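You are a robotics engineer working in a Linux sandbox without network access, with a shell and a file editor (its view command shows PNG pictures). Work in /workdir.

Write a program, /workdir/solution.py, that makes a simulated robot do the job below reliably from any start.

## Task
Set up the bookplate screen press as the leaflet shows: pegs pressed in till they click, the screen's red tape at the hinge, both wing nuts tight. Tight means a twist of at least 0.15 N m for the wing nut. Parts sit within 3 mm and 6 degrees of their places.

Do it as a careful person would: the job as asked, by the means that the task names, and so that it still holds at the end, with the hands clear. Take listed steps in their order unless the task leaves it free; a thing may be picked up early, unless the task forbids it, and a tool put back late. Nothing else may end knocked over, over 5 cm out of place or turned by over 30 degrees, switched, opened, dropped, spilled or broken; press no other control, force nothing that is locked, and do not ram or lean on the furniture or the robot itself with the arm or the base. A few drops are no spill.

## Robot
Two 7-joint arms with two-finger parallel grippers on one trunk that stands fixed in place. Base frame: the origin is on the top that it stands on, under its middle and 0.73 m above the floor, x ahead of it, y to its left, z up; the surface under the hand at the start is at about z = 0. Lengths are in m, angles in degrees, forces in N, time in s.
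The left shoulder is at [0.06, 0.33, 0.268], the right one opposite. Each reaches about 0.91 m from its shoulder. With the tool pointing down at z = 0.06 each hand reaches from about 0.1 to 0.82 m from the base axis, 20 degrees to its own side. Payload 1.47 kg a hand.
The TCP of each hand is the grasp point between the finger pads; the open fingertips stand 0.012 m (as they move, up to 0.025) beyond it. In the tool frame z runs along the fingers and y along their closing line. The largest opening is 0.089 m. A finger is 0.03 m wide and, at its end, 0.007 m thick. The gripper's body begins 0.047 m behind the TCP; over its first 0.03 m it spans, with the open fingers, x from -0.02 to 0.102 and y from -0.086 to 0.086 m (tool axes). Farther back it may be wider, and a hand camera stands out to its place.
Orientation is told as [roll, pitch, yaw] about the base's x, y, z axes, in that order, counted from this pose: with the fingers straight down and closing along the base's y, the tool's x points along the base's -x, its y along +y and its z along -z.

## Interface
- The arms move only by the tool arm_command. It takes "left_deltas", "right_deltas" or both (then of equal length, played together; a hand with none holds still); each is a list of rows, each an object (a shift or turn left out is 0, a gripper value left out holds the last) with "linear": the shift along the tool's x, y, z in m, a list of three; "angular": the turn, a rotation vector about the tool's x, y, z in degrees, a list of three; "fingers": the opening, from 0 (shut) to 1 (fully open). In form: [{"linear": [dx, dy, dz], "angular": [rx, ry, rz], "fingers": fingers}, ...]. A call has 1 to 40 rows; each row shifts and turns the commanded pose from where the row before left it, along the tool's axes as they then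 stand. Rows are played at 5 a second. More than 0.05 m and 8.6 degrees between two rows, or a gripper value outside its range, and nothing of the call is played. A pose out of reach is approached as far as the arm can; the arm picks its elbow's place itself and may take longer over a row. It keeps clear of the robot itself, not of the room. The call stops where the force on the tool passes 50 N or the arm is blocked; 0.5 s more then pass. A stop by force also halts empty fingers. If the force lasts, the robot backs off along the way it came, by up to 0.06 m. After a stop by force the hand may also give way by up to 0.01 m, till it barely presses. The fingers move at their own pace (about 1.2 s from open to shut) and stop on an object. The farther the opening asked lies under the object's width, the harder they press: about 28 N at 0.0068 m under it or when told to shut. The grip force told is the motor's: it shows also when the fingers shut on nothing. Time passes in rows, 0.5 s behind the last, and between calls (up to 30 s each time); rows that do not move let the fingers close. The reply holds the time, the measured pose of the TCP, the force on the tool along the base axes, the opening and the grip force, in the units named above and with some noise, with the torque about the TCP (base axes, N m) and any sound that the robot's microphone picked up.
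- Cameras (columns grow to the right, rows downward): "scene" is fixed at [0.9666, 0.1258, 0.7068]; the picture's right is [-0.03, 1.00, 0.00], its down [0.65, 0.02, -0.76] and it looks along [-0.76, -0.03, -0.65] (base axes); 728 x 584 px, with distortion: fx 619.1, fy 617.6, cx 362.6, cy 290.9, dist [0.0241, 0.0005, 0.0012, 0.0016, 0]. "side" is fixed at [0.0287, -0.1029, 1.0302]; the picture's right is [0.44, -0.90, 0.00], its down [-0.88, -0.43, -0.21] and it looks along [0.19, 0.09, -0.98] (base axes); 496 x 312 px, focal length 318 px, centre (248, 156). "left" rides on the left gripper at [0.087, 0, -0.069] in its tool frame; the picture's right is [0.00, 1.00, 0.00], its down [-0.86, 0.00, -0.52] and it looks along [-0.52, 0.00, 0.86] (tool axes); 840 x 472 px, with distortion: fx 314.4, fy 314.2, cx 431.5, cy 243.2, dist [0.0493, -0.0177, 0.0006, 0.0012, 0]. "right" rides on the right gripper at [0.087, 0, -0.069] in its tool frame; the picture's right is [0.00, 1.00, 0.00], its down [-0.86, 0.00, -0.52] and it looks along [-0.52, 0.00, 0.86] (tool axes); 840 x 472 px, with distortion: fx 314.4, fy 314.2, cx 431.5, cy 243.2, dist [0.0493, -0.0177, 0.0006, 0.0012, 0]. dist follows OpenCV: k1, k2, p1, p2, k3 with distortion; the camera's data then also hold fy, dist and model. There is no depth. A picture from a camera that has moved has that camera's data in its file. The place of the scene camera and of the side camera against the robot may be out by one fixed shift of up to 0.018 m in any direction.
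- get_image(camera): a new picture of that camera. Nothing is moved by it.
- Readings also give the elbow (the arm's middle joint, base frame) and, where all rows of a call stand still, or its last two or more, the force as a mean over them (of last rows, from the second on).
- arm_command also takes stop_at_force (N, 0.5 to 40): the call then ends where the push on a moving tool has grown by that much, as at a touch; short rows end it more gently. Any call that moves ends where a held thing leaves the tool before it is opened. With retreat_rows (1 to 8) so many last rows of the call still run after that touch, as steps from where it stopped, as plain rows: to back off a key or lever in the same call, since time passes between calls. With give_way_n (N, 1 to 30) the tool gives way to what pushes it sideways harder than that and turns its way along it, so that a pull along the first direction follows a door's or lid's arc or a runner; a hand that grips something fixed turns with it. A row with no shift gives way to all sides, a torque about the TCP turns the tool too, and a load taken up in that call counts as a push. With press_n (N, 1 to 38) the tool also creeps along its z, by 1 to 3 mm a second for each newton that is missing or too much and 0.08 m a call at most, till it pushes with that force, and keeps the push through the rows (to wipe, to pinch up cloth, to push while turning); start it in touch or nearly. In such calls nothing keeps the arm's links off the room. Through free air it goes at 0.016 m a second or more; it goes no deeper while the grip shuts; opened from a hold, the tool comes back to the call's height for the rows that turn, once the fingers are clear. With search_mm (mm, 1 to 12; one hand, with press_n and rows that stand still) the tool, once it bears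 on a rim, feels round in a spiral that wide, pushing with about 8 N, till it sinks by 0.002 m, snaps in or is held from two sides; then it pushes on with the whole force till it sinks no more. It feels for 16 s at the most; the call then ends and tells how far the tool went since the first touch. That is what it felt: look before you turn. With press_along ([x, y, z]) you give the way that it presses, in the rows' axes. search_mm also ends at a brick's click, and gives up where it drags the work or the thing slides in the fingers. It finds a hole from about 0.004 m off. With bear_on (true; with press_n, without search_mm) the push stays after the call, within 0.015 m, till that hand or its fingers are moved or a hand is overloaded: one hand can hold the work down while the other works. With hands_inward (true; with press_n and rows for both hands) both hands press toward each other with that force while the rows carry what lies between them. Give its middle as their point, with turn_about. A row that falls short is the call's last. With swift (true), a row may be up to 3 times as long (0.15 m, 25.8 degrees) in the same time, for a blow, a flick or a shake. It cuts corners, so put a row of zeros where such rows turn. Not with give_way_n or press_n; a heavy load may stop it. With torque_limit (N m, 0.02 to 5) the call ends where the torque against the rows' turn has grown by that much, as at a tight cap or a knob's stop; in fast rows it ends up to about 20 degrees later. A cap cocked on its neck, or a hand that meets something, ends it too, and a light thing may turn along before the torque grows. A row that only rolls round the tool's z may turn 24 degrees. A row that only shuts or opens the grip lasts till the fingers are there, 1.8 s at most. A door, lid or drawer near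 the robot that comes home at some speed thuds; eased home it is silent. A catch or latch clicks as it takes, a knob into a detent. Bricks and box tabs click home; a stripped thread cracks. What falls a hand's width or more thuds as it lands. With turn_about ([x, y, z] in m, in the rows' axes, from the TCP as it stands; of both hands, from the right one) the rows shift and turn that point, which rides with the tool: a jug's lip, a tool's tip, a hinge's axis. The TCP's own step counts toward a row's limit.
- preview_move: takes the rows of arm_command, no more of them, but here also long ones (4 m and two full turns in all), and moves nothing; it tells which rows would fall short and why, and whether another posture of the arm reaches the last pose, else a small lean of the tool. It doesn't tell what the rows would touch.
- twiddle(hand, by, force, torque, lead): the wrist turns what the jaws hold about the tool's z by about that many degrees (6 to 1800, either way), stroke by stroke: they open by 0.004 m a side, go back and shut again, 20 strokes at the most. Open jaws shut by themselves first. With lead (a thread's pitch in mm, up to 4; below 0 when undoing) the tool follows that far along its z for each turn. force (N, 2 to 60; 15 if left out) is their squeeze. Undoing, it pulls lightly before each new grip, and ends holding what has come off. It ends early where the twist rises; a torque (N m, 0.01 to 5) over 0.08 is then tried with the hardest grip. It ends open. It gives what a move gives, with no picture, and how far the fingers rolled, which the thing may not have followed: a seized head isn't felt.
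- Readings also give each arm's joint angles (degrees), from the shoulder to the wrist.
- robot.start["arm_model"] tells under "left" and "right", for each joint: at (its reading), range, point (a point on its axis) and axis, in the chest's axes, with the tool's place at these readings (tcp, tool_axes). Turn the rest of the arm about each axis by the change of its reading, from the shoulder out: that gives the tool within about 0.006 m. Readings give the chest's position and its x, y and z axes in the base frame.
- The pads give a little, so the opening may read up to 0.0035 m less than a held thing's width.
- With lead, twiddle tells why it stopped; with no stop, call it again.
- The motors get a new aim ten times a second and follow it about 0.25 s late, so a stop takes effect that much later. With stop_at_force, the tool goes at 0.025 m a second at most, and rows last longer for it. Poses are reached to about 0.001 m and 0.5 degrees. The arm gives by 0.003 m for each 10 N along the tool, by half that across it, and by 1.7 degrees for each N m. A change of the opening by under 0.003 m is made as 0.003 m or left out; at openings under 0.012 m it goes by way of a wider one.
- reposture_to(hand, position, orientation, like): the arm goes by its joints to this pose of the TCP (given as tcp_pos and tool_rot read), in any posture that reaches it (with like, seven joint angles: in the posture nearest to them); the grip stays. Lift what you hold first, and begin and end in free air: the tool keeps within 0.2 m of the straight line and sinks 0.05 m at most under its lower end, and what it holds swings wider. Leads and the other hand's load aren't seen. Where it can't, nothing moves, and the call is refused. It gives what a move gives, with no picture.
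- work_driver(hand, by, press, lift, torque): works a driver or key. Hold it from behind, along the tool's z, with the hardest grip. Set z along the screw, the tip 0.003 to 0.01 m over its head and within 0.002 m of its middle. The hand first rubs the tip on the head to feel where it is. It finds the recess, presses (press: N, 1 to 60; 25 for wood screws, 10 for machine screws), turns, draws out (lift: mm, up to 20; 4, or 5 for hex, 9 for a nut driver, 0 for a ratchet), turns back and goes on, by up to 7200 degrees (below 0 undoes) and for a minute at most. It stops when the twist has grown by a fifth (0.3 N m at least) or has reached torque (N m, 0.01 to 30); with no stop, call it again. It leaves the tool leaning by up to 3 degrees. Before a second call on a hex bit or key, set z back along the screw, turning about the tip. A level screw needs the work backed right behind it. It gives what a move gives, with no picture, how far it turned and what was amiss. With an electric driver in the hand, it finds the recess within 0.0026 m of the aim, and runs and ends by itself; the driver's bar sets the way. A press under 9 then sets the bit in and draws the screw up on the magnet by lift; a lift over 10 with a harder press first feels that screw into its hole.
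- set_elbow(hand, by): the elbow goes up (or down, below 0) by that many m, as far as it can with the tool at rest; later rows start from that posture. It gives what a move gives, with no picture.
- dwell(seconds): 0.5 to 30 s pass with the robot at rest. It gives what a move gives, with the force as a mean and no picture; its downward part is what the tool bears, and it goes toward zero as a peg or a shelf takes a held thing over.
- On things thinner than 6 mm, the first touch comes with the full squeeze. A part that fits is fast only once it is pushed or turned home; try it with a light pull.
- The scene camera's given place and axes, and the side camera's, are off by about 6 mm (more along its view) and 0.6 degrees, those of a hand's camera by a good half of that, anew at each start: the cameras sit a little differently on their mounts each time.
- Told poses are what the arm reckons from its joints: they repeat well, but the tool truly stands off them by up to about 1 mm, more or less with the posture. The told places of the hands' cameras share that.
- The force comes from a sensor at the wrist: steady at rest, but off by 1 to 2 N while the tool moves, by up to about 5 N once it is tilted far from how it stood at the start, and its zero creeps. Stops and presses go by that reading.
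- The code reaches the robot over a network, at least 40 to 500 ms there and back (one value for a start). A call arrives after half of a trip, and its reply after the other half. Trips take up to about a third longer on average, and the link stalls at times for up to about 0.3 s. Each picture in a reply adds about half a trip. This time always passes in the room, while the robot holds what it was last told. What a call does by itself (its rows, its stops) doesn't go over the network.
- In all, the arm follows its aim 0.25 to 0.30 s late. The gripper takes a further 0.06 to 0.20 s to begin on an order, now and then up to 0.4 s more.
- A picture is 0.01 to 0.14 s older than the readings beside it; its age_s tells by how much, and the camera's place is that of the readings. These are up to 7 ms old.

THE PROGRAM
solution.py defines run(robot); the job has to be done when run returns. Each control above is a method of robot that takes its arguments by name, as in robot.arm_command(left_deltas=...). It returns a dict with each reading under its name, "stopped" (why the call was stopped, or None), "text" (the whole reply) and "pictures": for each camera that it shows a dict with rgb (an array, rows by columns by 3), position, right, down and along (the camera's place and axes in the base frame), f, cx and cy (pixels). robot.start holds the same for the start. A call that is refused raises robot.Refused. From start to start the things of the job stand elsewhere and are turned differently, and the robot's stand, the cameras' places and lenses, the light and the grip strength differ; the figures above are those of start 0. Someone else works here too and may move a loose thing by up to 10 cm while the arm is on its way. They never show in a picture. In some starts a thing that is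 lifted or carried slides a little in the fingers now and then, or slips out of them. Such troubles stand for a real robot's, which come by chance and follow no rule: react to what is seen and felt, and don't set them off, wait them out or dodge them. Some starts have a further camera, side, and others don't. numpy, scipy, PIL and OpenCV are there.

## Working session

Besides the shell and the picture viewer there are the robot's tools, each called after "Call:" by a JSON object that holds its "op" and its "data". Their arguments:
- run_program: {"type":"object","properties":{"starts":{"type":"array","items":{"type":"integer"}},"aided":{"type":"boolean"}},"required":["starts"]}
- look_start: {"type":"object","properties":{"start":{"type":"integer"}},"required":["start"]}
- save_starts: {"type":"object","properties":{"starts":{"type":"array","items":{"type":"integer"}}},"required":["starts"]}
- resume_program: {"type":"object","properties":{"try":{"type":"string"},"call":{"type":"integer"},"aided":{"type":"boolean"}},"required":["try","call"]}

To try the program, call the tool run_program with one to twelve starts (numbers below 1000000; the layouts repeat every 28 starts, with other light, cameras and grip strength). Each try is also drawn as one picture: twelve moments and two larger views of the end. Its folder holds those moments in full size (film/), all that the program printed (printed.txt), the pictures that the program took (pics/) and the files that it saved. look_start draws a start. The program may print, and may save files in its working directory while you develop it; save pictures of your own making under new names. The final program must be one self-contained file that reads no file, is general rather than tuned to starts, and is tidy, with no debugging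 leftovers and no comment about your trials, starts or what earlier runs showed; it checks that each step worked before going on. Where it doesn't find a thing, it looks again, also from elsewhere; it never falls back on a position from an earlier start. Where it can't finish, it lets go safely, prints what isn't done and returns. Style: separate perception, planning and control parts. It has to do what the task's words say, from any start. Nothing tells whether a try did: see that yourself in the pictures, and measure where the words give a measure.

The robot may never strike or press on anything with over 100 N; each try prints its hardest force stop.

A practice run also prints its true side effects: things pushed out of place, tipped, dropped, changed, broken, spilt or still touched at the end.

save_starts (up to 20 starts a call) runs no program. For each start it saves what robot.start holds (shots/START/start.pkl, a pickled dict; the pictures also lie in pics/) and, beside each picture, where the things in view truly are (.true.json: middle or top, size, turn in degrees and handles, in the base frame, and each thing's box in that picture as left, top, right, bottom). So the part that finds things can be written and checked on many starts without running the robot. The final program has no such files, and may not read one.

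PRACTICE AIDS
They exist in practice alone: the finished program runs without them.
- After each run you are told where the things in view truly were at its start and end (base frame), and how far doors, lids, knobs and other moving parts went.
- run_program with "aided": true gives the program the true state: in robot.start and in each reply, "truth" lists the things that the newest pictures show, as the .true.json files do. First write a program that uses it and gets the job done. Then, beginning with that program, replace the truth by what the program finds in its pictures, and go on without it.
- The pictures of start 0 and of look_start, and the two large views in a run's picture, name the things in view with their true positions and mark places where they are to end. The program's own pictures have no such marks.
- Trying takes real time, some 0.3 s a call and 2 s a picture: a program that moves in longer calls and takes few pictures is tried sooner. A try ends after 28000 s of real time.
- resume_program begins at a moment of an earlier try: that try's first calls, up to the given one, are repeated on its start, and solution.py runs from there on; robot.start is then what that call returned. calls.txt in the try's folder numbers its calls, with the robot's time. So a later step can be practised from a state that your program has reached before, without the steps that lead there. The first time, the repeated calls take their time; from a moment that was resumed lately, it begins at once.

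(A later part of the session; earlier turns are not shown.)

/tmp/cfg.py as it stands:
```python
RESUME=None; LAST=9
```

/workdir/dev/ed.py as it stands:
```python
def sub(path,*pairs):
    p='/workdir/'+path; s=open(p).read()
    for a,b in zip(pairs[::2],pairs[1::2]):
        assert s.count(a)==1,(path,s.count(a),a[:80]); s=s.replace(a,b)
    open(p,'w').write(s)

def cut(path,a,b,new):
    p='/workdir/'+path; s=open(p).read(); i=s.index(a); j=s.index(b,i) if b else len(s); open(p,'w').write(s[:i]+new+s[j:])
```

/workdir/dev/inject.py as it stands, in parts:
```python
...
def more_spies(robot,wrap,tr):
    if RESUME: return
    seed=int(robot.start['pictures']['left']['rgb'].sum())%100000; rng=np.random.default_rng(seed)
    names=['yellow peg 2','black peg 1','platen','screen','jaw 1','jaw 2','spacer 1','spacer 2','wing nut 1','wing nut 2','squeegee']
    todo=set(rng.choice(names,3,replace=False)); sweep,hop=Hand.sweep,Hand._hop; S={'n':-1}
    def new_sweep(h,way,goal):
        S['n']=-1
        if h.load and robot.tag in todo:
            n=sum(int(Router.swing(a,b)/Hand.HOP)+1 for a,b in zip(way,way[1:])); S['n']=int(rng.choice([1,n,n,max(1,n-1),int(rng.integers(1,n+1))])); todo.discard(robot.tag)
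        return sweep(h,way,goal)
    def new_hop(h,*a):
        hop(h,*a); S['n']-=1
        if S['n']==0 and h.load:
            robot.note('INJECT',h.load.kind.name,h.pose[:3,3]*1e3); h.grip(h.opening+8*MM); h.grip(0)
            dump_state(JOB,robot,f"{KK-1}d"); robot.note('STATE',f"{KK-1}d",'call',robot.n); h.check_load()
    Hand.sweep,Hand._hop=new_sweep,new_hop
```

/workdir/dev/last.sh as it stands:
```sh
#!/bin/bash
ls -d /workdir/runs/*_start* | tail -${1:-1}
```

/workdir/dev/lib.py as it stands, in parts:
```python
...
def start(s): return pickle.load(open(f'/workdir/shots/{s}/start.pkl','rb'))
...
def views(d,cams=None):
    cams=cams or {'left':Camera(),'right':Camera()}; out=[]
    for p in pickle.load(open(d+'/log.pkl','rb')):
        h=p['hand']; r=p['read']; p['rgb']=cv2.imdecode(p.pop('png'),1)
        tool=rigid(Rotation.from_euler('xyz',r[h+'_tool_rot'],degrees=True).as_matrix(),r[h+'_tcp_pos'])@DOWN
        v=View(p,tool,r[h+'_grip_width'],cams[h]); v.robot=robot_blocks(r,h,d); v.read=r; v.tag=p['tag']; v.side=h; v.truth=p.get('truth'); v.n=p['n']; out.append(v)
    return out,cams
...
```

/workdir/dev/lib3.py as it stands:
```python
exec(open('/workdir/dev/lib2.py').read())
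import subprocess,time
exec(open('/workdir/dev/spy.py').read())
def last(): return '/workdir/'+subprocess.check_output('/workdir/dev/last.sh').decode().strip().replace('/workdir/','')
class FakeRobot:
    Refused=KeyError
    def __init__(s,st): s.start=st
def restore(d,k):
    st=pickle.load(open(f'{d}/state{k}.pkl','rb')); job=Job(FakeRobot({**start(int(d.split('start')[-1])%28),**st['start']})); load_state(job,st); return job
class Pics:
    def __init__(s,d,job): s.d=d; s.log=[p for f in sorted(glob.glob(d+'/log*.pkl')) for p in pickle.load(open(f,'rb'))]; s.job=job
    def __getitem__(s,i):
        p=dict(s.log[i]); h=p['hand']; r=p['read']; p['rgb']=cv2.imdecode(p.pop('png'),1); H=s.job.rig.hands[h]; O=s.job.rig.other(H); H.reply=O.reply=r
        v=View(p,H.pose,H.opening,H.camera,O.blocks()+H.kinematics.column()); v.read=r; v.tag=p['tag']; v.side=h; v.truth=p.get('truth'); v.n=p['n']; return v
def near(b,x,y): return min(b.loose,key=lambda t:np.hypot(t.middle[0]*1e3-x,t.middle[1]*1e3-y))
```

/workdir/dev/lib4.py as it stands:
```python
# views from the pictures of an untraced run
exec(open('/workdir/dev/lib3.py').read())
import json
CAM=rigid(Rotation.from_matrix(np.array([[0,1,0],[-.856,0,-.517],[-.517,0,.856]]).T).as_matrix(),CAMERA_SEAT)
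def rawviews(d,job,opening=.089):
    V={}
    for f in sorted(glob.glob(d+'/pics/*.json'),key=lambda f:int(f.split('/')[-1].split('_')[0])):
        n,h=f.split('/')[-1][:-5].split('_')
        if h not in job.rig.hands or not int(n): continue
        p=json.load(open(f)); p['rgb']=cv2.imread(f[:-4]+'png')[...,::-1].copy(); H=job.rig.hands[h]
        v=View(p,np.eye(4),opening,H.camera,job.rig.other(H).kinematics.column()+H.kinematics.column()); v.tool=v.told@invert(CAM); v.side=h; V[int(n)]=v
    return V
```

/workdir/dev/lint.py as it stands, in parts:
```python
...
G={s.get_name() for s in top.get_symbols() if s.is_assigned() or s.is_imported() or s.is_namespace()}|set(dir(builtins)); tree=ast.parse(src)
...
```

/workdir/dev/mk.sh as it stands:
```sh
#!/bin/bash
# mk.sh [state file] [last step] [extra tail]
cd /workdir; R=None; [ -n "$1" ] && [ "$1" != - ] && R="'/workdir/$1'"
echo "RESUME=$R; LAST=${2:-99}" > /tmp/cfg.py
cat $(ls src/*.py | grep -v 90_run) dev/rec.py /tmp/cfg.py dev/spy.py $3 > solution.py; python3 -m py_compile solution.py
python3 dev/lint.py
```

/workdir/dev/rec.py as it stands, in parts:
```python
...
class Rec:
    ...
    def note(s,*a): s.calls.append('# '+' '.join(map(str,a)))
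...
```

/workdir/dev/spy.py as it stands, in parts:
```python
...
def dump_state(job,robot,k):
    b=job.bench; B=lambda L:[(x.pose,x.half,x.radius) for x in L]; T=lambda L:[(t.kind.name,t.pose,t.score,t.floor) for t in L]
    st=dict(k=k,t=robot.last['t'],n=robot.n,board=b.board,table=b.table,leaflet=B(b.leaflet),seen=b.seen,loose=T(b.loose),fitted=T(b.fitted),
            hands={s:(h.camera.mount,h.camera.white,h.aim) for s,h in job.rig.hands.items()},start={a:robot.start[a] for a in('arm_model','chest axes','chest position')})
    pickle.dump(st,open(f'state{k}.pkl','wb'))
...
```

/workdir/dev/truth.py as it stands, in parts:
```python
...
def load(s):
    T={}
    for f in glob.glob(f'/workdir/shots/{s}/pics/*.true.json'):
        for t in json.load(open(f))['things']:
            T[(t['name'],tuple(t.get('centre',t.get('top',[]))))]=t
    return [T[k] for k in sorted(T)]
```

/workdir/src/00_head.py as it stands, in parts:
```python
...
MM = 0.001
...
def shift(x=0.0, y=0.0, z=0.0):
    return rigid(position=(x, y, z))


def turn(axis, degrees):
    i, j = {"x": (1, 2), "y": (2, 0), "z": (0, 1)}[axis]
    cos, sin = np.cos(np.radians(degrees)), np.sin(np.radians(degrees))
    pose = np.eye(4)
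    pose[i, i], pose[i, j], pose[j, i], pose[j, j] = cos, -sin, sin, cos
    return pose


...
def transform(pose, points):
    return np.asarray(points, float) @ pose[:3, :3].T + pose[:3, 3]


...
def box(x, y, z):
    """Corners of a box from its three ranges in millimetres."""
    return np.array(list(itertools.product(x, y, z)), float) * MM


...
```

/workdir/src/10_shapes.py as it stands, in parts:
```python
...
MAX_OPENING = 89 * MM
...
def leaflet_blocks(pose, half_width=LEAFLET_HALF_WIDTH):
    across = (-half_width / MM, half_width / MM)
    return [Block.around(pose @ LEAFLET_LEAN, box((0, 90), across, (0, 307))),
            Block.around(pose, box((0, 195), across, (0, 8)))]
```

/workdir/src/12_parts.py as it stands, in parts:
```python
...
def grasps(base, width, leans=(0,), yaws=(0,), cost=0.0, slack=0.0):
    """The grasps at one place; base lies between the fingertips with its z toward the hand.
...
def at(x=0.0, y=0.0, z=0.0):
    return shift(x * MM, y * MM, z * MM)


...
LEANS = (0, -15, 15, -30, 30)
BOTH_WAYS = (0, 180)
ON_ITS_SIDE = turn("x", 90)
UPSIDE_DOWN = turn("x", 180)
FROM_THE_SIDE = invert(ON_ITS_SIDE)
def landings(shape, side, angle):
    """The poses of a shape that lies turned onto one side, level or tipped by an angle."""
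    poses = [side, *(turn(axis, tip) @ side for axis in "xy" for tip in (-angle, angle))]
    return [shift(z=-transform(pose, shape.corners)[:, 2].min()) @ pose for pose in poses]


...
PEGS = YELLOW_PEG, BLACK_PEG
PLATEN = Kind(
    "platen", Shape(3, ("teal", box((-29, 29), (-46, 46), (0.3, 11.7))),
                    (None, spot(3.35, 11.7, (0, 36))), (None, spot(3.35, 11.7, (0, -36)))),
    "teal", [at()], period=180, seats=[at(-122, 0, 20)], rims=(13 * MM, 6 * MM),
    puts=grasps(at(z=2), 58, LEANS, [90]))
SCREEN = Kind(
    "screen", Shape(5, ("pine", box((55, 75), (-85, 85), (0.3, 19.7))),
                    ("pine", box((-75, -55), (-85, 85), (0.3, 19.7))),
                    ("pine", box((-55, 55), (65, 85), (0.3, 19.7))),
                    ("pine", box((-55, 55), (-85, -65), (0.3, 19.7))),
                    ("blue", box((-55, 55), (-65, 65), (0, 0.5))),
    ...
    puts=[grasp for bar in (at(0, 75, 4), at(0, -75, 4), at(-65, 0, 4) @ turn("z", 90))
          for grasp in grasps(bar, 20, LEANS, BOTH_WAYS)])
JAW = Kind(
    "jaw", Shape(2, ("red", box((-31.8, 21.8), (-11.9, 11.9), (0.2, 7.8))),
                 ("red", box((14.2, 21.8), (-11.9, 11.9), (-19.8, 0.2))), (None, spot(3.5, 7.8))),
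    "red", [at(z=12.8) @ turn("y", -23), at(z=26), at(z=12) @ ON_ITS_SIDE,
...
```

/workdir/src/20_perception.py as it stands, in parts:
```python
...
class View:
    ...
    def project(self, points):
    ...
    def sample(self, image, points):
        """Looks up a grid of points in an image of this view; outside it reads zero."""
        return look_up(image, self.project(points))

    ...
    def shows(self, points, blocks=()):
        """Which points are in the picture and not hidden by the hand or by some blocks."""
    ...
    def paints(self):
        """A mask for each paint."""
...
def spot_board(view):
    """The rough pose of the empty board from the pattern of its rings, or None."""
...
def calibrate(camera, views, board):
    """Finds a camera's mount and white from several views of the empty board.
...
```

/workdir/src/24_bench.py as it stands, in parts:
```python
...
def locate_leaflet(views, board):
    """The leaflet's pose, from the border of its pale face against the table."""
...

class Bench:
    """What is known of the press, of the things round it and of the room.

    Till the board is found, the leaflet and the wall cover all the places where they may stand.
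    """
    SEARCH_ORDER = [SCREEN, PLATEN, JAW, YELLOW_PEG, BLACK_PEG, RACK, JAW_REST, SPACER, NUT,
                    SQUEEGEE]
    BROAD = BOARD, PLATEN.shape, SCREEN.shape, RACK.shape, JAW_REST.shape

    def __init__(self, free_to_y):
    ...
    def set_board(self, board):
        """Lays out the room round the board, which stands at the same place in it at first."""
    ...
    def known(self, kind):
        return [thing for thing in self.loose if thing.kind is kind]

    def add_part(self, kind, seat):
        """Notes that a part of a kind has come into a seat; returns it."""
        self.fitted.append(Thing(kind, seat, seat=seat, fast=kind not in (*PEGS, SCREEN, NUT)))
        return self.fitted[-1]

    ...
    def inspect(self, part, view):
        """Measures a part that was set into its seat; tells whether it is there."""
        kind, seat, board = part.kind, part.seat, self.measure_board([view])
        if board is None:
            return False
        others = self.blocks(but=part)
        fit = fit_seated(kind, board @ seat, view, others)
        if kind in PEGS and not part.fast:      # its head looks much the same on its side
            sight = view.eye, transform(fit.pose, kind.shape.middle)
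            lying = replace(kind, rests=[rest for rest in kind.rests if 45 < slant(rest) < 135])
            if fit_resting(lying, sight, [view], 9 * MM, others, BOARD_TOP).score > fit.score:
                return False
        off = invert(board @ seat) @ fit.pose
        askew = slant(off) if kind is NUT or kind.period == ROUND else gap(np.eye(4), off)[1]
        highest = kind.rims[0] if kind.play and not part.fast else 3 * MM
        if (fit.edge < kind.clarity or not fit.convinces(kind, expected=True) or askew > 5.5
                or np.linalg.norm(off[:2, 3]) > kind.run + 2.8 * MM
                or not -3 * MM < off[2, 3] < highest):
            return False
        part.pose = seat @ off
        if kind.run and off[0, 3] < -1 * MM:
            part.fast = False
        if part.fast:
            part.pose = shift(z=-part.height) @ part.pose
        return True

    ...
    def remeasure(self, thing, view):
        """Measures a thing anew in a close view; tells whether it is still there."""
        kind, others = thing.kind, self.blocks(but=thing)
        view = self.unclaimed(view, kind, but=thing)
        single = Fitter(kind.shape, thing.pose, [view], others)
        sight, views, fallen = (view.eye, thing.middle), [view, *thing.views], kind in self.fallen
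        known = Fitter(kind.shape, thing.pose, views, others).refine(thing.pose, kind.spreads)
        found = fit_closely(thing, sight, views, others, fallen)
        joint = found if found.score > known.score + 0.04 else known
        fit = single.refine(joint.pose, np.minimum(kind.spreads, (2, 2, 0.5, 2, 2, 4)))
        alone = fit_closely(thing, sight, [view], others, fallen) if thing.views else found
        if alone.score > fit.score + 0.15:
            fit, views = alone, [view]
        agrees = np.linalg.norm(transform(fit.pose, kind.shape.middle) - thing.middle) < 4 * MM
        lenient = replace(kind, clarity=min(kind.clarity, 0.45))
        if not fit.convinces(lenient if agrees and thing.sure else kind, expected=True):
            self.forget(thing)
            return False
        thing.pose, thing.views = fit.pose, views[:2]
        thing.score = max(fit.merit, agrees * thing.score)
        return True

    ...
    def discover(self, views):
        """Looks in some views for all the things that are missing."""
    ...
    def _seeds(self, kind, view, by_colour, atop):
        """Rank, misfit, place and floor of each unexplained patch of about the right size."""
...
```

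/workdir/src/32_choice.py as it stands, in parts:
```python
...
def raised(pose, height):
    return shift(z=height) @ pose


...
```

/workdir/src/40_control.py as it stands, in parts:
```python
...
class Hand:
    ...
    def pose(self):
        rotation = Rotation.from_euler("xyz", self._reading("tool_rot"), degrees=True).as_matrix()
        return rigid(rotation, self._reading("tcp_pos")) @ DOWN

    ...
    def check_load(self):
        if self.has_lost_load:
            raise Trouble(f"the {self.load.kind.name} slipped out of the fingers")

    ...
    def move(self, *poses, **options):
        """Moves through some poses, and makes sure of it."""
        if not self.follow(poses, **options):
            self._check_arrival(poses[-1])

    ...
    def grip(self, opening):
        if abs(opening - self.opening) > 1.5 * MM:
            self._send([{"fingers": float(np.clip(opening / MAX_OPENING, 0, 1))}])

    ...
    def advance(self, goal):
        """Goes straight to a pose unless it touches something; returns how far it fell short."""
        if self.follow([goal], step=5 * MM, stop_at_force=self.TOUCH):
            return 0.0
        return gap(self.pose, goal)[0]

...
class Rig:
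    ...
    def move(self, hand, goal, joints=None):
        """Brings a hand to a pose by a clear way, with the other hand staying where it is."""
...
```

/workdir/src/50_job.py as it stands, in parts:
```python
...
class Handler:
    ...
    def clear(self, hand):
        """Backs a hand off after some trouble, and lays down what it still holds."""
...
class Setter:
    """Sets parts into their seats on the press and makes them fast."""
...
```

```bash
cd /workdir && export OMP_NUM_THREADS=1 && cat > dev/r339.py <<'E'
exec(open('/workdir/dev/lib4.py').read())
job=restore('/workdir/runs/050_start311',0); b=job.bench
for h in job.rig.hands.values(): h.camera.mount=np.zeros(6); h.camera.white=np.full(3,180.)
V=rawviews('/workdir/runs/054_start339',job)
bd=next(x for n in (14,23) if (x:=spot_board(V[n])) is not None); b.set_board(bd); b.loose.clear(); b.fitted.clear()
for s,ns in (('right',(36,40,43,47,50)),('left',(74,78,81,85,88))):
    b.board=calibrate(job.rig.hands[s].camera,[V[n] for n in ns],b.board)
V=rawviews('/workdir/runs/054_start339',job)
ov=[V[n] for n in (14,23,26,30,60,64,67)]
b.leaflet=leaflet_blocks(locate_leaflet(ov,b.board)); b.discover(ov)
b.loose=[t for t in b.loose if t.kind not in (*PEGS,PLATEN,SCREEN)]
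for k in (*PEGS,PLATEN):
    for s in k.seats: b.add_part(k,s).fast=True
b.fallen.add(SCREEN); BASE=list(b.loose)
E
cat > /tmp/t.py <<'E'
exec(open('/workdir/dev/r339.py').read())
print([(t.kind.name,t.middle*1e3) for t in b.loose])
for n in (514,517,521,532,540,550,563,570,574,581,584,588):
    b.loose=list(BASE); t=time.time(); v=V[n]
    seeds=[(a,c,len(list(b._seeds(SCREEN,v,c,a)))) for a in (0,1) for c in (1,0)]
    b.discover([v]); print(n,seeds,[(pz(t.pose),round(t.score,2),t.floor) for t in b.known(SCREEN)],f'{time.time()-t:.1f}s')
    for t in b.known(SCREEN):
        r=b.remeasure(t,V[588]); print('    re',r,pz(t.pose),t.score)
E
python3 /tmp/t.py
```

```text
[('jaw', array([ 99.5, 154.3,   6.5])), ('jaw', array([201.3, 340. ,  20.5])), ('peg rack', array([266. , -67.1,  10.7])), ('jaw rest', array([226.3, 384.4,  12.9])), ('spacer', array([ 335. , -185.4,    4.5])), ('spacer', array([428.4, -45. ,   5.6])), ('wing nut', array([ 416.6, -114.5,    7.2])), ('wing nut', array([384.8,   7.9,   7.8])), ('squeegee', array([ 163.8, -145.7,   26.1]))]
514 [(0, 1, 1), (0, 0, 5), (1, 1, 1), (1, 0, 5)] [('[344.4 333.3   0.1] h-79.9 s0.6', np.float64(0.86), 0.0)] 5.2s
    re False [344.4 333.3   0.1] h-79.9 s0.6 0.8565320489048597
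517 [(0, 1, 1), (0, 0, 2), (1, 1, 1), (1, 0, 4)] [] 5.0s
521 [(0, 1, 1), (0, 0, 7), (1, 1, 1), (1, 0, 5)] [] 7.4s
532 [(0, 1, 0), (0, 0, 2), (1, 1, 0), (1, 0, 3)] [] 2.9s
540 [(0, 1, 0), (0, 0, 4), (1, 1, 0), (1, 0, 3)] [] 3.0s
550 [(0, 1, 0), (0, 0, 3), (1, 1, 0), (1, 0, 3)] [] 2.9s
563 [(0, 1, 1), (0, 0, 3), (1, 1, 1), (1, 0, 6)] [] 6.3s
570 [(0, 1, 0), (0, 0, 2), (1, 1, 0), (1, 0, 0)] [] 1.6s
574 [(0, 1, 0), (0, 0, 3), (1, 1, 0), (1, 0, 3)] [] 2.7s
581 [(0, 1, 1), (0, 0, 5), (1, 1, 1), (1, 0, 2)] [] 4.2s
584 [(0, 1, 1), (0, 0, 3), (1, 1, 1), (1, 0, 3)] [('[357.7 324.   26.7] h11.2 s17.7', np.float64(1.23), np.float64(0.02039852225676592))] 4.6s
    re True [357.7 324.5  26.8] h11.1 s17.7 1.2339191948607862
588 [(0, 1, 1), (0, 0, 4), (1, 1, 1), (1, 0, 3)] [] 4.8s
```

```bash
cd /workdir && export OMP_NUM_THREADS=1 && cat > /tmp/t.py <<'E'
exec(open('/workdir/dev/r339.py').read())
SCREEN.falls=[landings(SCREEN.shape,at(),int(sys.argv[1]))]
ff=fit_fallen
def fit_fallen(kind,level,*a):
    r=ff(kind,level,*a); print(f'      level {pz(level.pose)} e{level.edge:.2f} p{level.paint:.2f} sh{level.share:.2f} -> {pz(r.pose)} e{r.edge:.2f} p{r.paint:.2f} sh{r.share:.2f}'); return r
for n in (514,517,521,563,581,584,588):
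    b.loose=list(BASE); t=time.time(); v=V[n]
    b.discover([v]); print(n,[(pz(t.pose),round(t.score,2),t.floor) for t in b.known(SCREEN)],f'{time.time()-t:.1f}s')
    for t in b.known(SCREEN):
        r=b.remeasure(t,V[588]); print('    re',r,pz(t.pose),t.score)
E
python3 /tmp/t.py 15
```

```text
      level [344.4 333.3   0.1] h-79.9 s0.6 e0.52 p0.70 sh0.79 -> [357.7 324.5  26.2] h11.1 s17.7 e0.85 p0.78 sh0.99
514 [('[357.7 324.5  26.2] h11.1 s17.7', np.float64(1.24), 0.0)] 4.4s
      level [355.8 326.5   0.3] h10.3 s0.4 e0.32 p0.61 sh0.84 -> [357.7 324.4  26.6] h11.1 s17.8 e0.82 p0.78 sh0.99
      level [362.  316.4  14.1] h12.6 s5.1 e0.25 p0.66 sh0.80 -> [357.7 324.5  26.7] h11.1 s17.7 e0.81 p0.77 sh0.89
    re True [357.7 324.5  26.7] h11.1 s17.7 1.2390276198424566
      level [375.9 290.    4.4] h-78.7 s17.1 e0.38 p0.55 sh0.49 -> [358.4 324.7  25.9] h11.5 s16.5 e0.92 p0.84 sh0.40
      level [-55.5  15.6   0. ] h-90.8 s0.2 e0.23 p0.00 sh0.57 -> [-55.5  15.6   0. ] h-90.8 s0.2 e0.23 p0.00 sh0.57
      level [279.1 -17.7  -0. ] h-177.2 s0.2 e0.16 p0.10 sh0.63 -> [279.1 -17.7  -0. ] h-177.2 s0.2 e0.16 p0.10 sh0.63
      level [286.7 150.7  20.9] h1.9 s0.1 e0.27 p0.09 sh0.88 -> [286.7 150.7  20.9] h1.9 s0.1 e0.27 p0.09 sh0.88
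      level [281.5 -43.7  13.8] h-179.7 s0.2 e0.26 p0.10 sh0.99 -> [281.5 -43.7  13.8] h-179.7 s0.2 e0.26 p0.10 sh0.99
      level [279.1 -17.7  -0. ] h-177.2 s0.2 e0.16 p0.10 sh0.63 -> [279.1 -17.7  -0. ] h-177.2 s0.2 e0.16 p0.10 sh0.63
517 [('[358.4 324.7  25.9] h11.5 s16.5', np.float64(0.72), 0.0)] 7.0s
      level [358.7 323.5   8.7] h12.2 s5.1 e0.27 p0.72 sh0.75 -> [357.8 324.5  26.9] h11.1 s17.5 e0.83 p0.78 sh0.89
      level [362.  316.6  13.8] h12.6 s5.5 e0.25 p0.67 sh0.80 -> [357.7 324.5  26.7] h11.1 s17.7 e0.81 p0.77 sh0.89
    re True [357.7 324.6  26.9] h11.1 s17.6 1.1917576764580047
      level [369.9 341.6   0. ] h24.7 s0.0 e0.29 p0.56 sh0.78 -> [358.4 325.2  25.5] h11.1 s17.7 e0.88 p0.77 sh0.94
521 [('[358.4 325.2  25.5] h11.1 s17.7', np.float64(1.27), 0.0)] 4.5s
      level [358.9 326.    0.2] h11.8 s0.2 e0.26 p0.56 sh0.78 -> [357.7 324.4  26.7] h11.1 s17.8 e0.84 p0.77 sh0.93
      level [362.1 316.6  13.6] h12.6 s5.5 e0.25 p0.67 sh0.80 -> [357.7 324.5  26.7] h11.1 s17.7 e0.81 p0.77 sh0.89
    re True [357.7 324.5  26.7] h11.1 s17.7 1.2682064073515924
      level [359.  321.8  14.3] h12.5 s7.1 e0.34 p0.71 sh0.95 -> [358.  323.9  26.2] h11.2 s17.8 e0.89 p0.80 sh0.99
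563 [('[358.  323.9  26.2] h11.2 s17.8', np.float64(1.29), 0.0)] 4.2s
      level [359.7 325.    0.5] h12.5 s0.2 e0.30 p0.63 sh0.79 -> [357.7 324.1  26.5] h11.1 s18.0 e0.84 p0.78 sh0.99
      level [360.  317.9   0.3] h11.6 s0.2 e0.23 p0.63 sh0.69 -> [357.7 324.5  26.7] h11.1 s17.7 e0.81 p0.77 sh0.89
    re True [357.7 324.5  26.7] h11.1 s17.8 1.289313997063788
      level [342.5 317.1  15.9] h10.8 s18.2 e0.67 p0.79 sh0.34 -> [342.5 317.1  15.9] h10.8 s18.2 e0.67 p0.79 sh0.34
      level [579.6 618.1   0. ] h-137.4 s0.1 e0.12 p0.00 sh0.78 -> [579.6 618.1   0. ] h-137.4 s0.1 e0.12 p0.00 sh0.78
      level [400.2 393.1   0. ] h130.7 s0.0 e0.05 p0.16 sh0.61 -> [400.2 393.1   0. ] h130.7 s0.0 e0.05 p0.16 sh0.61
      level [600.9 674.7   0.1] h0.4 s0.2 e0.17 p0.00 sh0.61 -> [600.9 674.7   0.1] h0.4 s0.2 e0.17 p0.00 sh0.61
      level [334.7 338.8   7. ] h-3.6 s4.5 e0.49 p0.75 sh0.32 -> [334.7 338.8   7. ] h-3.6 s4.5 e0.49 p0.75 sh0.32
      level [341.  321.3  14. ] h8.9 s16.4 e0.64 p0.80 sh0.32 -> [341.  321.3  14. ] h8.9 s16.4 e0.64 p0.80 sh0.32
      level [342.3 323.2  14.8] h7.9 s15.4 e0.66 p0.81 sh0.33 -> [342.3 323.2  14.8] h7.9 s15.4 e0.66 p0.81 sh0.33
      level [342.4 316.8  15.9] h10.9 s18.3 e0.67 p0.79 sh0.34 -> [342.4 316.8  15.9] h10.9 s18.3 e0.67 p0.79 sh0.34
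      level [338.6 320.4  12.1] h9.2 s16.8 e0.62 p0.79 sh0.32 -> [338.6 320.4  12.1] h9.2 s16.8 e0.62 p0.79 sh0.32
581 [] 3.5s
      level [357.4 321.5  17.3] h-169.3 s8.8 e0.44 p0.69 sh0.91 -> [357.7 324.   26.7] h11.2 s17.7 e0.92 p0.82 sh0.94
584 [('[357.7 324.   26.7] h11.2 s17.7', np.float64(1.33), 0.0)] 4.0s
      level [356.6 324.5   0.4] h10.4 s0.1 e0.35 p0.64 sh0.79 -> [357.7 324.3  26.8] h11.1 s17.8 e0.86 p0.80 sh0.94
      level [361.1 316.8  15.2] h12.4 s5.6 e0.23 p0.70 sh0.80 -> [357.7 324.5  26.7] h11.1 s17.7 e0.81 p0.77 sh0.89
    re True [357.7 324.5  26.8] h11.1 s17.7 1.3316480210741843
      level [360.5 319.3  17.9] h12.4 s8.2 e0.25 p0.72 sh0.86 -> [357.8 324.5  26.7] h11.2 s17.6 e0.81 p0.77 sh0.89
588 [('[357.8 324.5  26.7] h11.2 s17.6', np.float64(1.2), 0.0)] 3.9s
      level [360.9 317.8  16.4] h12.4 s6.5 e0.24 p0.70 sh0.81 -> [357.7 324.5  26.7] h11.1 s17.7 e0.81 p0.77 sh0.89
      level [361.2 317.3  15.6] h12.5 s6.0 e0.24 p0.70 sh0.79 -> [357.7 324.5  26.7] h11.1 s17.7 e0.81 p0.77 sh0.89
    re True [357.7 324.5  26.7] h11.1 s17.7 1.197798977969898
```

```bash
cd /workdir && export OMP_NUM_THREADS=1 && python3 - <<'E'
import sys; sys.path.insert(0,'dev')
from ed import *
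sub('src/12_parts.py',
'''    puts=grasps(at(z=2), 58, LEANS, [90]))
''','''    puts=grasps(at(z=2), 58, LEANS, [90]))
PLATEN.falls = [landings(PLATEN.shape, at(), 15)]
''',
'''          for grasp in grasps(bar, 20, LEANS, BOTH_WAYS)])
''','''          for grasp in grasps(bar, 20, LEANS, BOTH_WAYS)])
SCREEN.falls = [landings(SCREEN.shape, at(), 15)]
TAPE = box((60, 64, 68), range(-18, 19, 4), [20])
''')
sub('src/24_bench.py',
'''class Bench:
''','''def turned_round(kind, pose, views, others):
    """Whether a thing is the screen and shows its red tape at the end opposite to a pose's."""
    def votes(pose):
        tape = transform(pose, TAPE)
        return sum((view.sample(view.paints["red"], tape[None])[0] - 0.3) @ view.shows(tape, others)
                   for view in views)

    return kind is SCREEN and votes(pose @ HALF_TURN) > votes(pose)


class Bench:
''',
'''                or not -3 * MM < off[2, 3] < highest):
''','''                or not -3 * MM < off[2, 3] < highest
                or turned_round(kind, fit.pose, [view], others)):
''',
'''        thing.pose, thing.views = fit.pose, views[:2]
''','''        thing.pose = fit.pose @ HALF_TURN if turned_round(kind, fit.pose, views, others) else fit.pose
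        thing.views = views[:2]
''')
sub('src/12_parts.py','''ON_ITS_SIDE = turn("x", 90)
''','''HALF_TURN = turn("z", 180)
ON_ITS_SIDE = turn("x", 90)
''')
E
python3 dev/lint.py -l
cat > /tmp/t2.py <<'E'
exec(open('/workdir/dev/lib3.py').read())
out=[]
for d in sys.argv[1:]:
    try: job=restore(d,0); P=Pics(d,job)
    except Exception as e: continue
    for i,p in enumerate(P.log):
        if p['tag'] not in('screen','wing nut 1'): continue
        t=[t for t in p.get('truth') or [] if 'screen' in t['name'] and 'press' not in t['name']]
        if not t: continue
        t=t[0]
        if (t.get('tilt') or 0)>2: continue
        v=P[i]; pose=shift(*t['centre'])@turn('z',t['yaw']+90)@at(z=-10.1)
        r=[]
        for q in (pose,pose@HALF_TURN):
            T=transform(q,TAPE); s=v.shows(T); r+=[s.sum(),v.sample(v.paints['red'],T[None])[0][s].mean() if s.any() else -1]
        print(d[-14:],i,p['tag'].replace(' ',''),*np.round(r,2),turned_round(SCREEN,pose,[v],[]),turned_round(SCREEN,pose@HALF_TURN,[v],[]))
E
nproc; ls -d runs/04[2-8]_* runs/05[03]_* runs/038_* | xargs -P 4 -n 10 python3 /tmp/t2.py > /tmp/tape.txt 2>/tmp/err.txt; tail -3 /tmp/err.txt; wc -l /tmp/tape.txt; awk '{print $3,$8,$9}' /tmp/tape.txt | sort | uniq -c; awk '$4>0' /tmp/tape.txt | sort -k5,5g | head -30
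```

```text
undefined self in top
undefined points in top
undefined enters in top
undefined leaves in top
no attribute part.tolist 2161
long 1324 102 thing.pose = fit.pose @ HALF_TURN if turned_round(
1
900 /tmp/tape.txt
     16 screen False False
    311 screen False True
    107 wingnut1 False False
    464 wingnut1 False True
      2 wingnut1 True False
s/050_start312 70 wingnut1 27.0 0.09 0.0 -1.0 True False
s/050_start312 71 wingnut1 30.0 0.1 0.0 -1.0 True False
s/047_start296 28 screen 8.0 0.37 30.0 0.0 False True
s/044_start265 83 wingnut1 12.0 0.45 30.0 0.0 False True
s/044_start260 83 wingnut1 30.0 0.59 30.0 0.0 False True
s/038_start227 67 wingnut1 30.0 0.6 0.0 -1.0 False True
s/044_start264 49 screen 30.0 0.67 30.0 0.0 False True
s/050_start311 70 wingnut1 30.0 0.67 0.0 -1.0 False True
s/044_start260 82 wingnut1 30.0 0.69 30.0 0.0 False True
s/050_start311 74 wingnut1 30.0 0.69 30.0 0.0 False True
s/047_start296 27 screen 24.0 0.72 30.0 0.0 False True
s/044_start260 81 wingnut1 30.0 0.73 30.0 0.0 False True
s/047_start293 85 wingnut1 30.0 0.73 30.0 0.0 False True
s/044_start268 49 screen 8.0 0.75 29.0 0.0 False True
s/050_start311 72 wingnut1 30.0 0.76 30.0 0.0 False True
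s/050_start311 73 wingnut1 30.0 0.79 30.0 0.0 False True
s/044_start265 91 wingnut1 30.0 0.8 30.0 0.0 False True
s/044_start268 82 wingnut1 30.0 0.8 13.0 0.0 False True
s/047_start293 84 wingnut1 30.0 0.8 30.0 0.0 False True
s/044_start262 88 wingnut1 30.0 0.83 30.0 0.0 False True
s/050_start312 48 screen 18.0 0.83 30.0 0.0 False True
s/044_start262 90 wingnut1 30.0 0.85 30.0 0.0 False True
s/044_start265 93 wingnut1 30.0 0.85 30.0 0.0 False True
s/044_start265 92 wingnut1 30.0 0.86 30.0 0.0 False True
s/047_start301 28 screen 7.0 0.86 30.0 0.0 False True
s/038_start227 69 wingnut1 30.0 0.87 30.0 0.0 False True
s/047_start293 83 wingnut1 30.0 0.87 30.0 0.0 False True
s/043_start258 57 screen 8.0 0.88 30.0 0.0 False True
s/038_start227 70 wingnut1 30.0 0.89 30.0 0.0 False True
s/038_start227 71 wingnut1 30.0 0.89 30.0 0.0 False True
```

```bash
cd /workdir && export OMP_NUM_THREADS=1 && cat > /tmp/t3.py <<'E'
exec(open('/workdir/dev/lib3.py').read())
ims=[]
for d,I in (('050_start312',(70,71)),('047_start296',(28,)),('044_start265',(83,)),('044_start260',(83,)),('038_start227',(67,))):
    d='/workdir/runs/'+d; job=restore(d,0); P=Pics(d,job)
    for i in I:
        v=P[i]; t=[t for t in v.truth if 'screen' in t['name'] and 'press' not in t['name']][0]; pose=shift(*t['centre'])@turn('z',t['yaw']+90)@at(z=-10.1)
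        T=transform(pose,TAPE); im=v.rgb.copy(); c=v.sample(v.rgb,T[None]); print(np.percentile(cv2.cvtColor(np.float32(c/v.camera.white),cv2.COLOR_RGB2HSV)[0]*(1,100,100),(10,50,90),axis=0).T.ravel())
        for p in v.project(T): cv2.circle(im,tuple(np.int32(p).tolist()),1,(0,255,0),-1)
        ims.append(im[...,::-1])
cv2.imwrite('/tmp/m.png',np.vstack([np.hstack(ims[i:i+2]) for i in range(0,6,2)]))
E
python3 /tmp/t3.py
```

```text
[ 4.   7.9 14.1  6.2  6.9 33.7 74.7 77.5 93.4]
[12.9 16.2 19.7 37.3 45.5 49.2 78.  84.4 88.3]
[ 12.6 324.8 358.8   9.2  58.8  68.4  12.1  83.5  93.5]
[ 0.   2.5 29.1  0.  51.3 76.9  0.  59.3 94.7]
[233.9 357.6 358.1   3.   41.9  53.5  73.3  89.7  94.6]
[  1.6 345.8 358.5   4.5  51.9  55.9  44.9  97.4 100.4]
```

View /tmp/m.png

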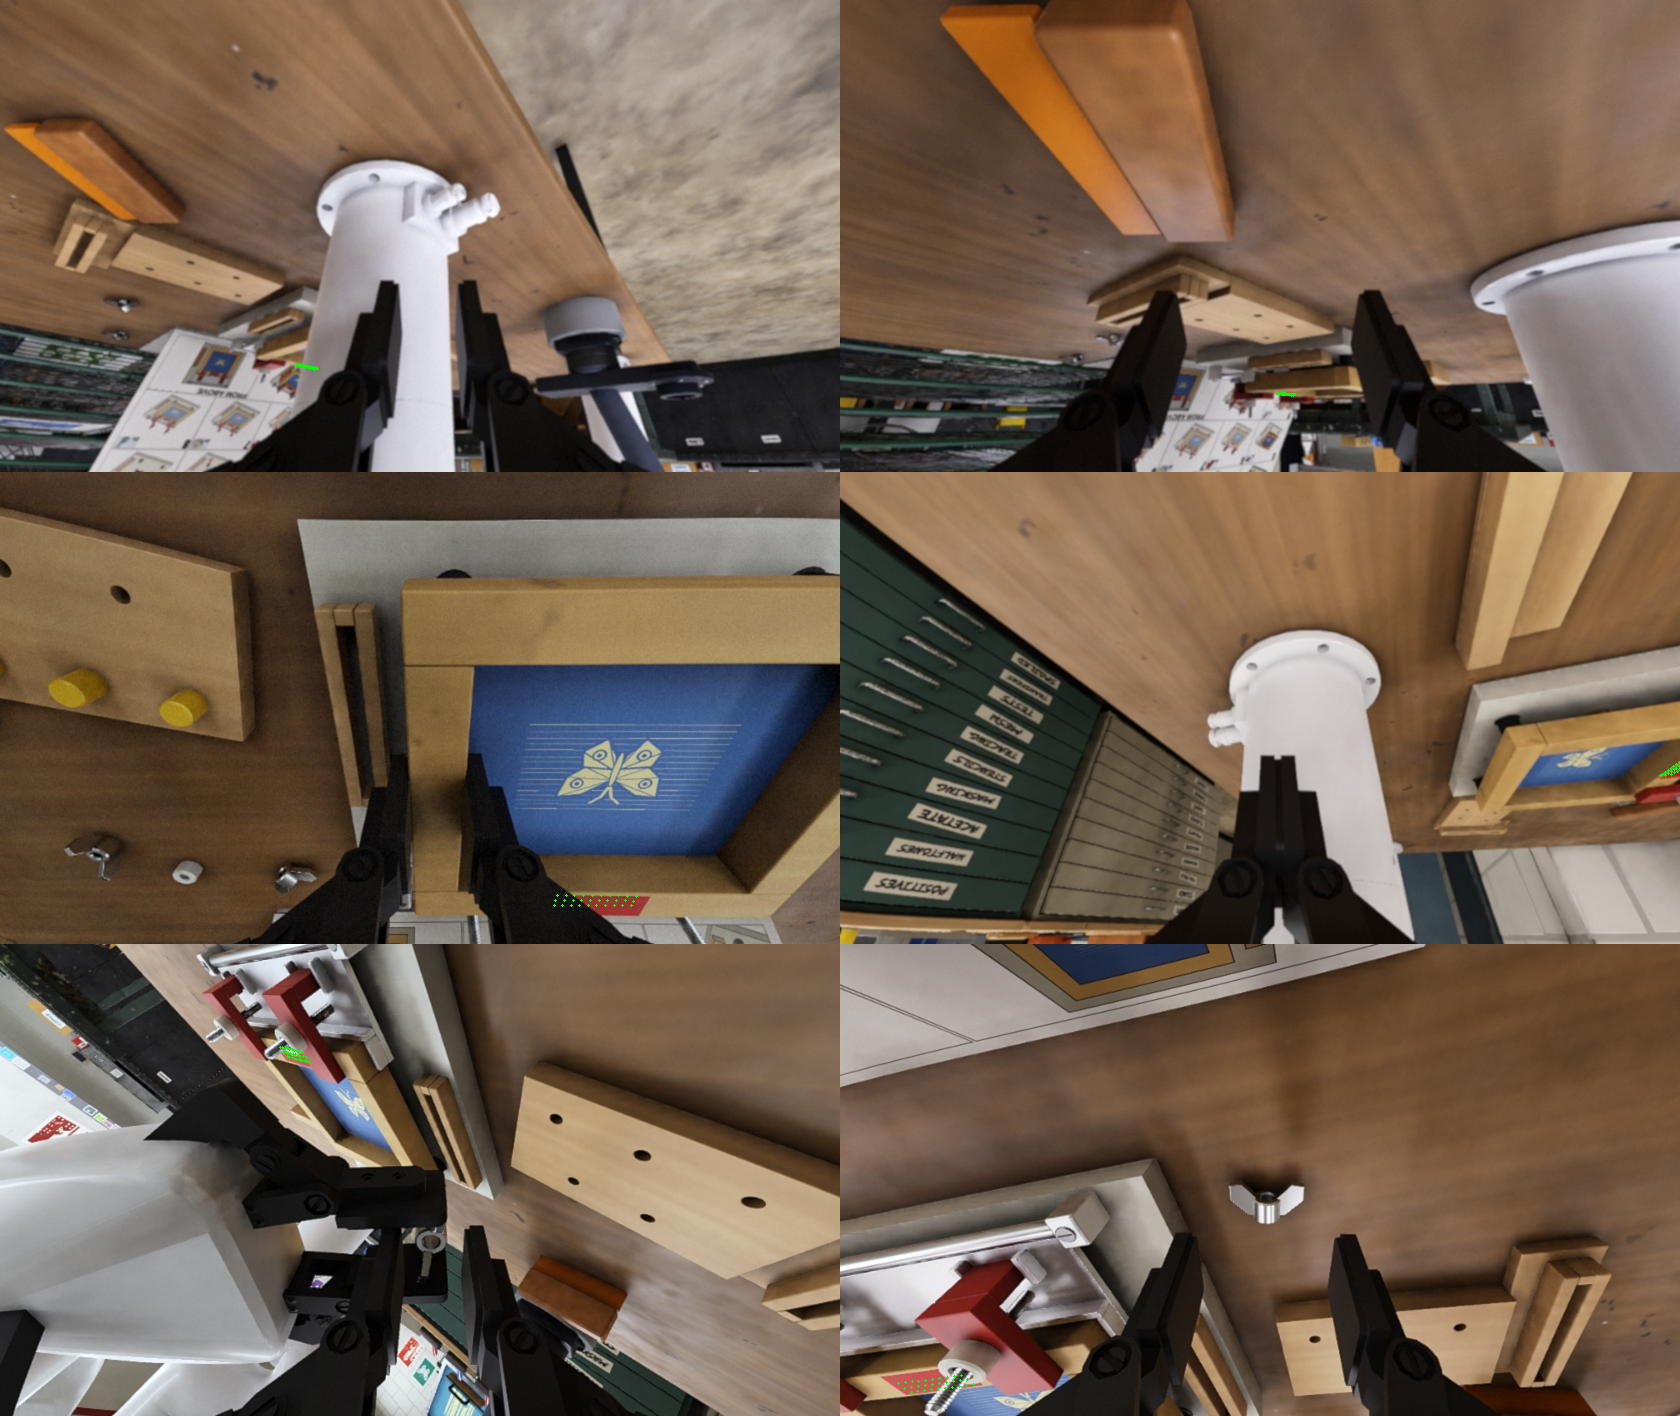

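```bash
cd /workdir && export OMP_NUM_THREADS=1 && python3 - <<'E'
import sys; sys.path.insert(0,'dev')
from ed import *
sub('src/24_bench.py',
'''        return sum((view.sample(view.paints["red"], tape[None])[0] - 0.3) @ view.shows(tape, others)
                   for view in views)
''','''        return sum((view.sample(view.paints["red"], tape[None])[0] - 0.3)
                   @ view.shows(tape, others + view.robot) for view in views)
''',
'''        thing.pose = fit.pose @ HALF_TURN if turned_round(kind, fit.pose, views, others) else fit.pose
        thing.views = views[:2]
''','''        thing.pose, thing.views = fit.pose, views[:2]
        if turned_round(kind, fit.pose, views, others):
            thing.pose = fit.pose @ HALF_TURN
''')
E
cat > dev/inject9.py <<'E'
# practice only: a swapped screen, or the platen and the screen let fall near the press, to exercise the recovery code
DROPS={'platen':1,'screen':1}
SKIP=('yellow peg 2','yellow peg 3')
def more_spies(robot,wrap,tr):
    if RESUME: return
    seed=int(robot.start['pictures']['left']['rgb'].sum())%100000; rng=np.random.default_rng(seed); hover=Setter._hover; G=globals()
    swap=[rng.random()<0.3]; robot.note('MODE swap',swap)
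    if swap[0]:
        DROPS['screen']=0; tr0=turned_round
        G['turned_round']=lambda k,p,v,o: (k is SCREEN and not tr0(k,p,v,o)) if swap[0] else tr0(k,p,v,o)
    def new(s,h,seat):
        r=hover(s,h,seat)
        if robot.tag=='screen': swap[0]=False
        if DROPS.get(robot.tag,0):
            DROPS[robot.tag]-=1; up=raised(h.aim,rng.uniform(35,50)*MM); h.move(up)
            to=(h.load.rest-seat*0-s.bench.board@seat)[:2,3]; to=to/np.linalg.norm(to)*rng.uniform(20,130)*MM+rng.uniform(-15,15,2)*MM
            h.advance(shift(*to)@up@turn('z',rng.uniform(-20,20)))
            robot.note('INJECT',h.load.kind.name,h.pose[:3,3]*1e3); h.grip(min(h.opening+8*MM,MAX_OPENING)); h.move(raised(h.aim,30*MM)); h.grip(0); n=f"{KK-1}d"
            dump_state(JOB,robot,n); robot.note('STATE',n,'call',robot.n); h.check_load()
        return r
    Setter._hover=new
E
dev/mk.sh - 7 dev/inject9.py; python3 dev/lint.py -l | grep long
```

```text
undefined self in top
undefined points in top
undefined enters in top
undefined leaves in top
no attribute part.tolist 2162
```

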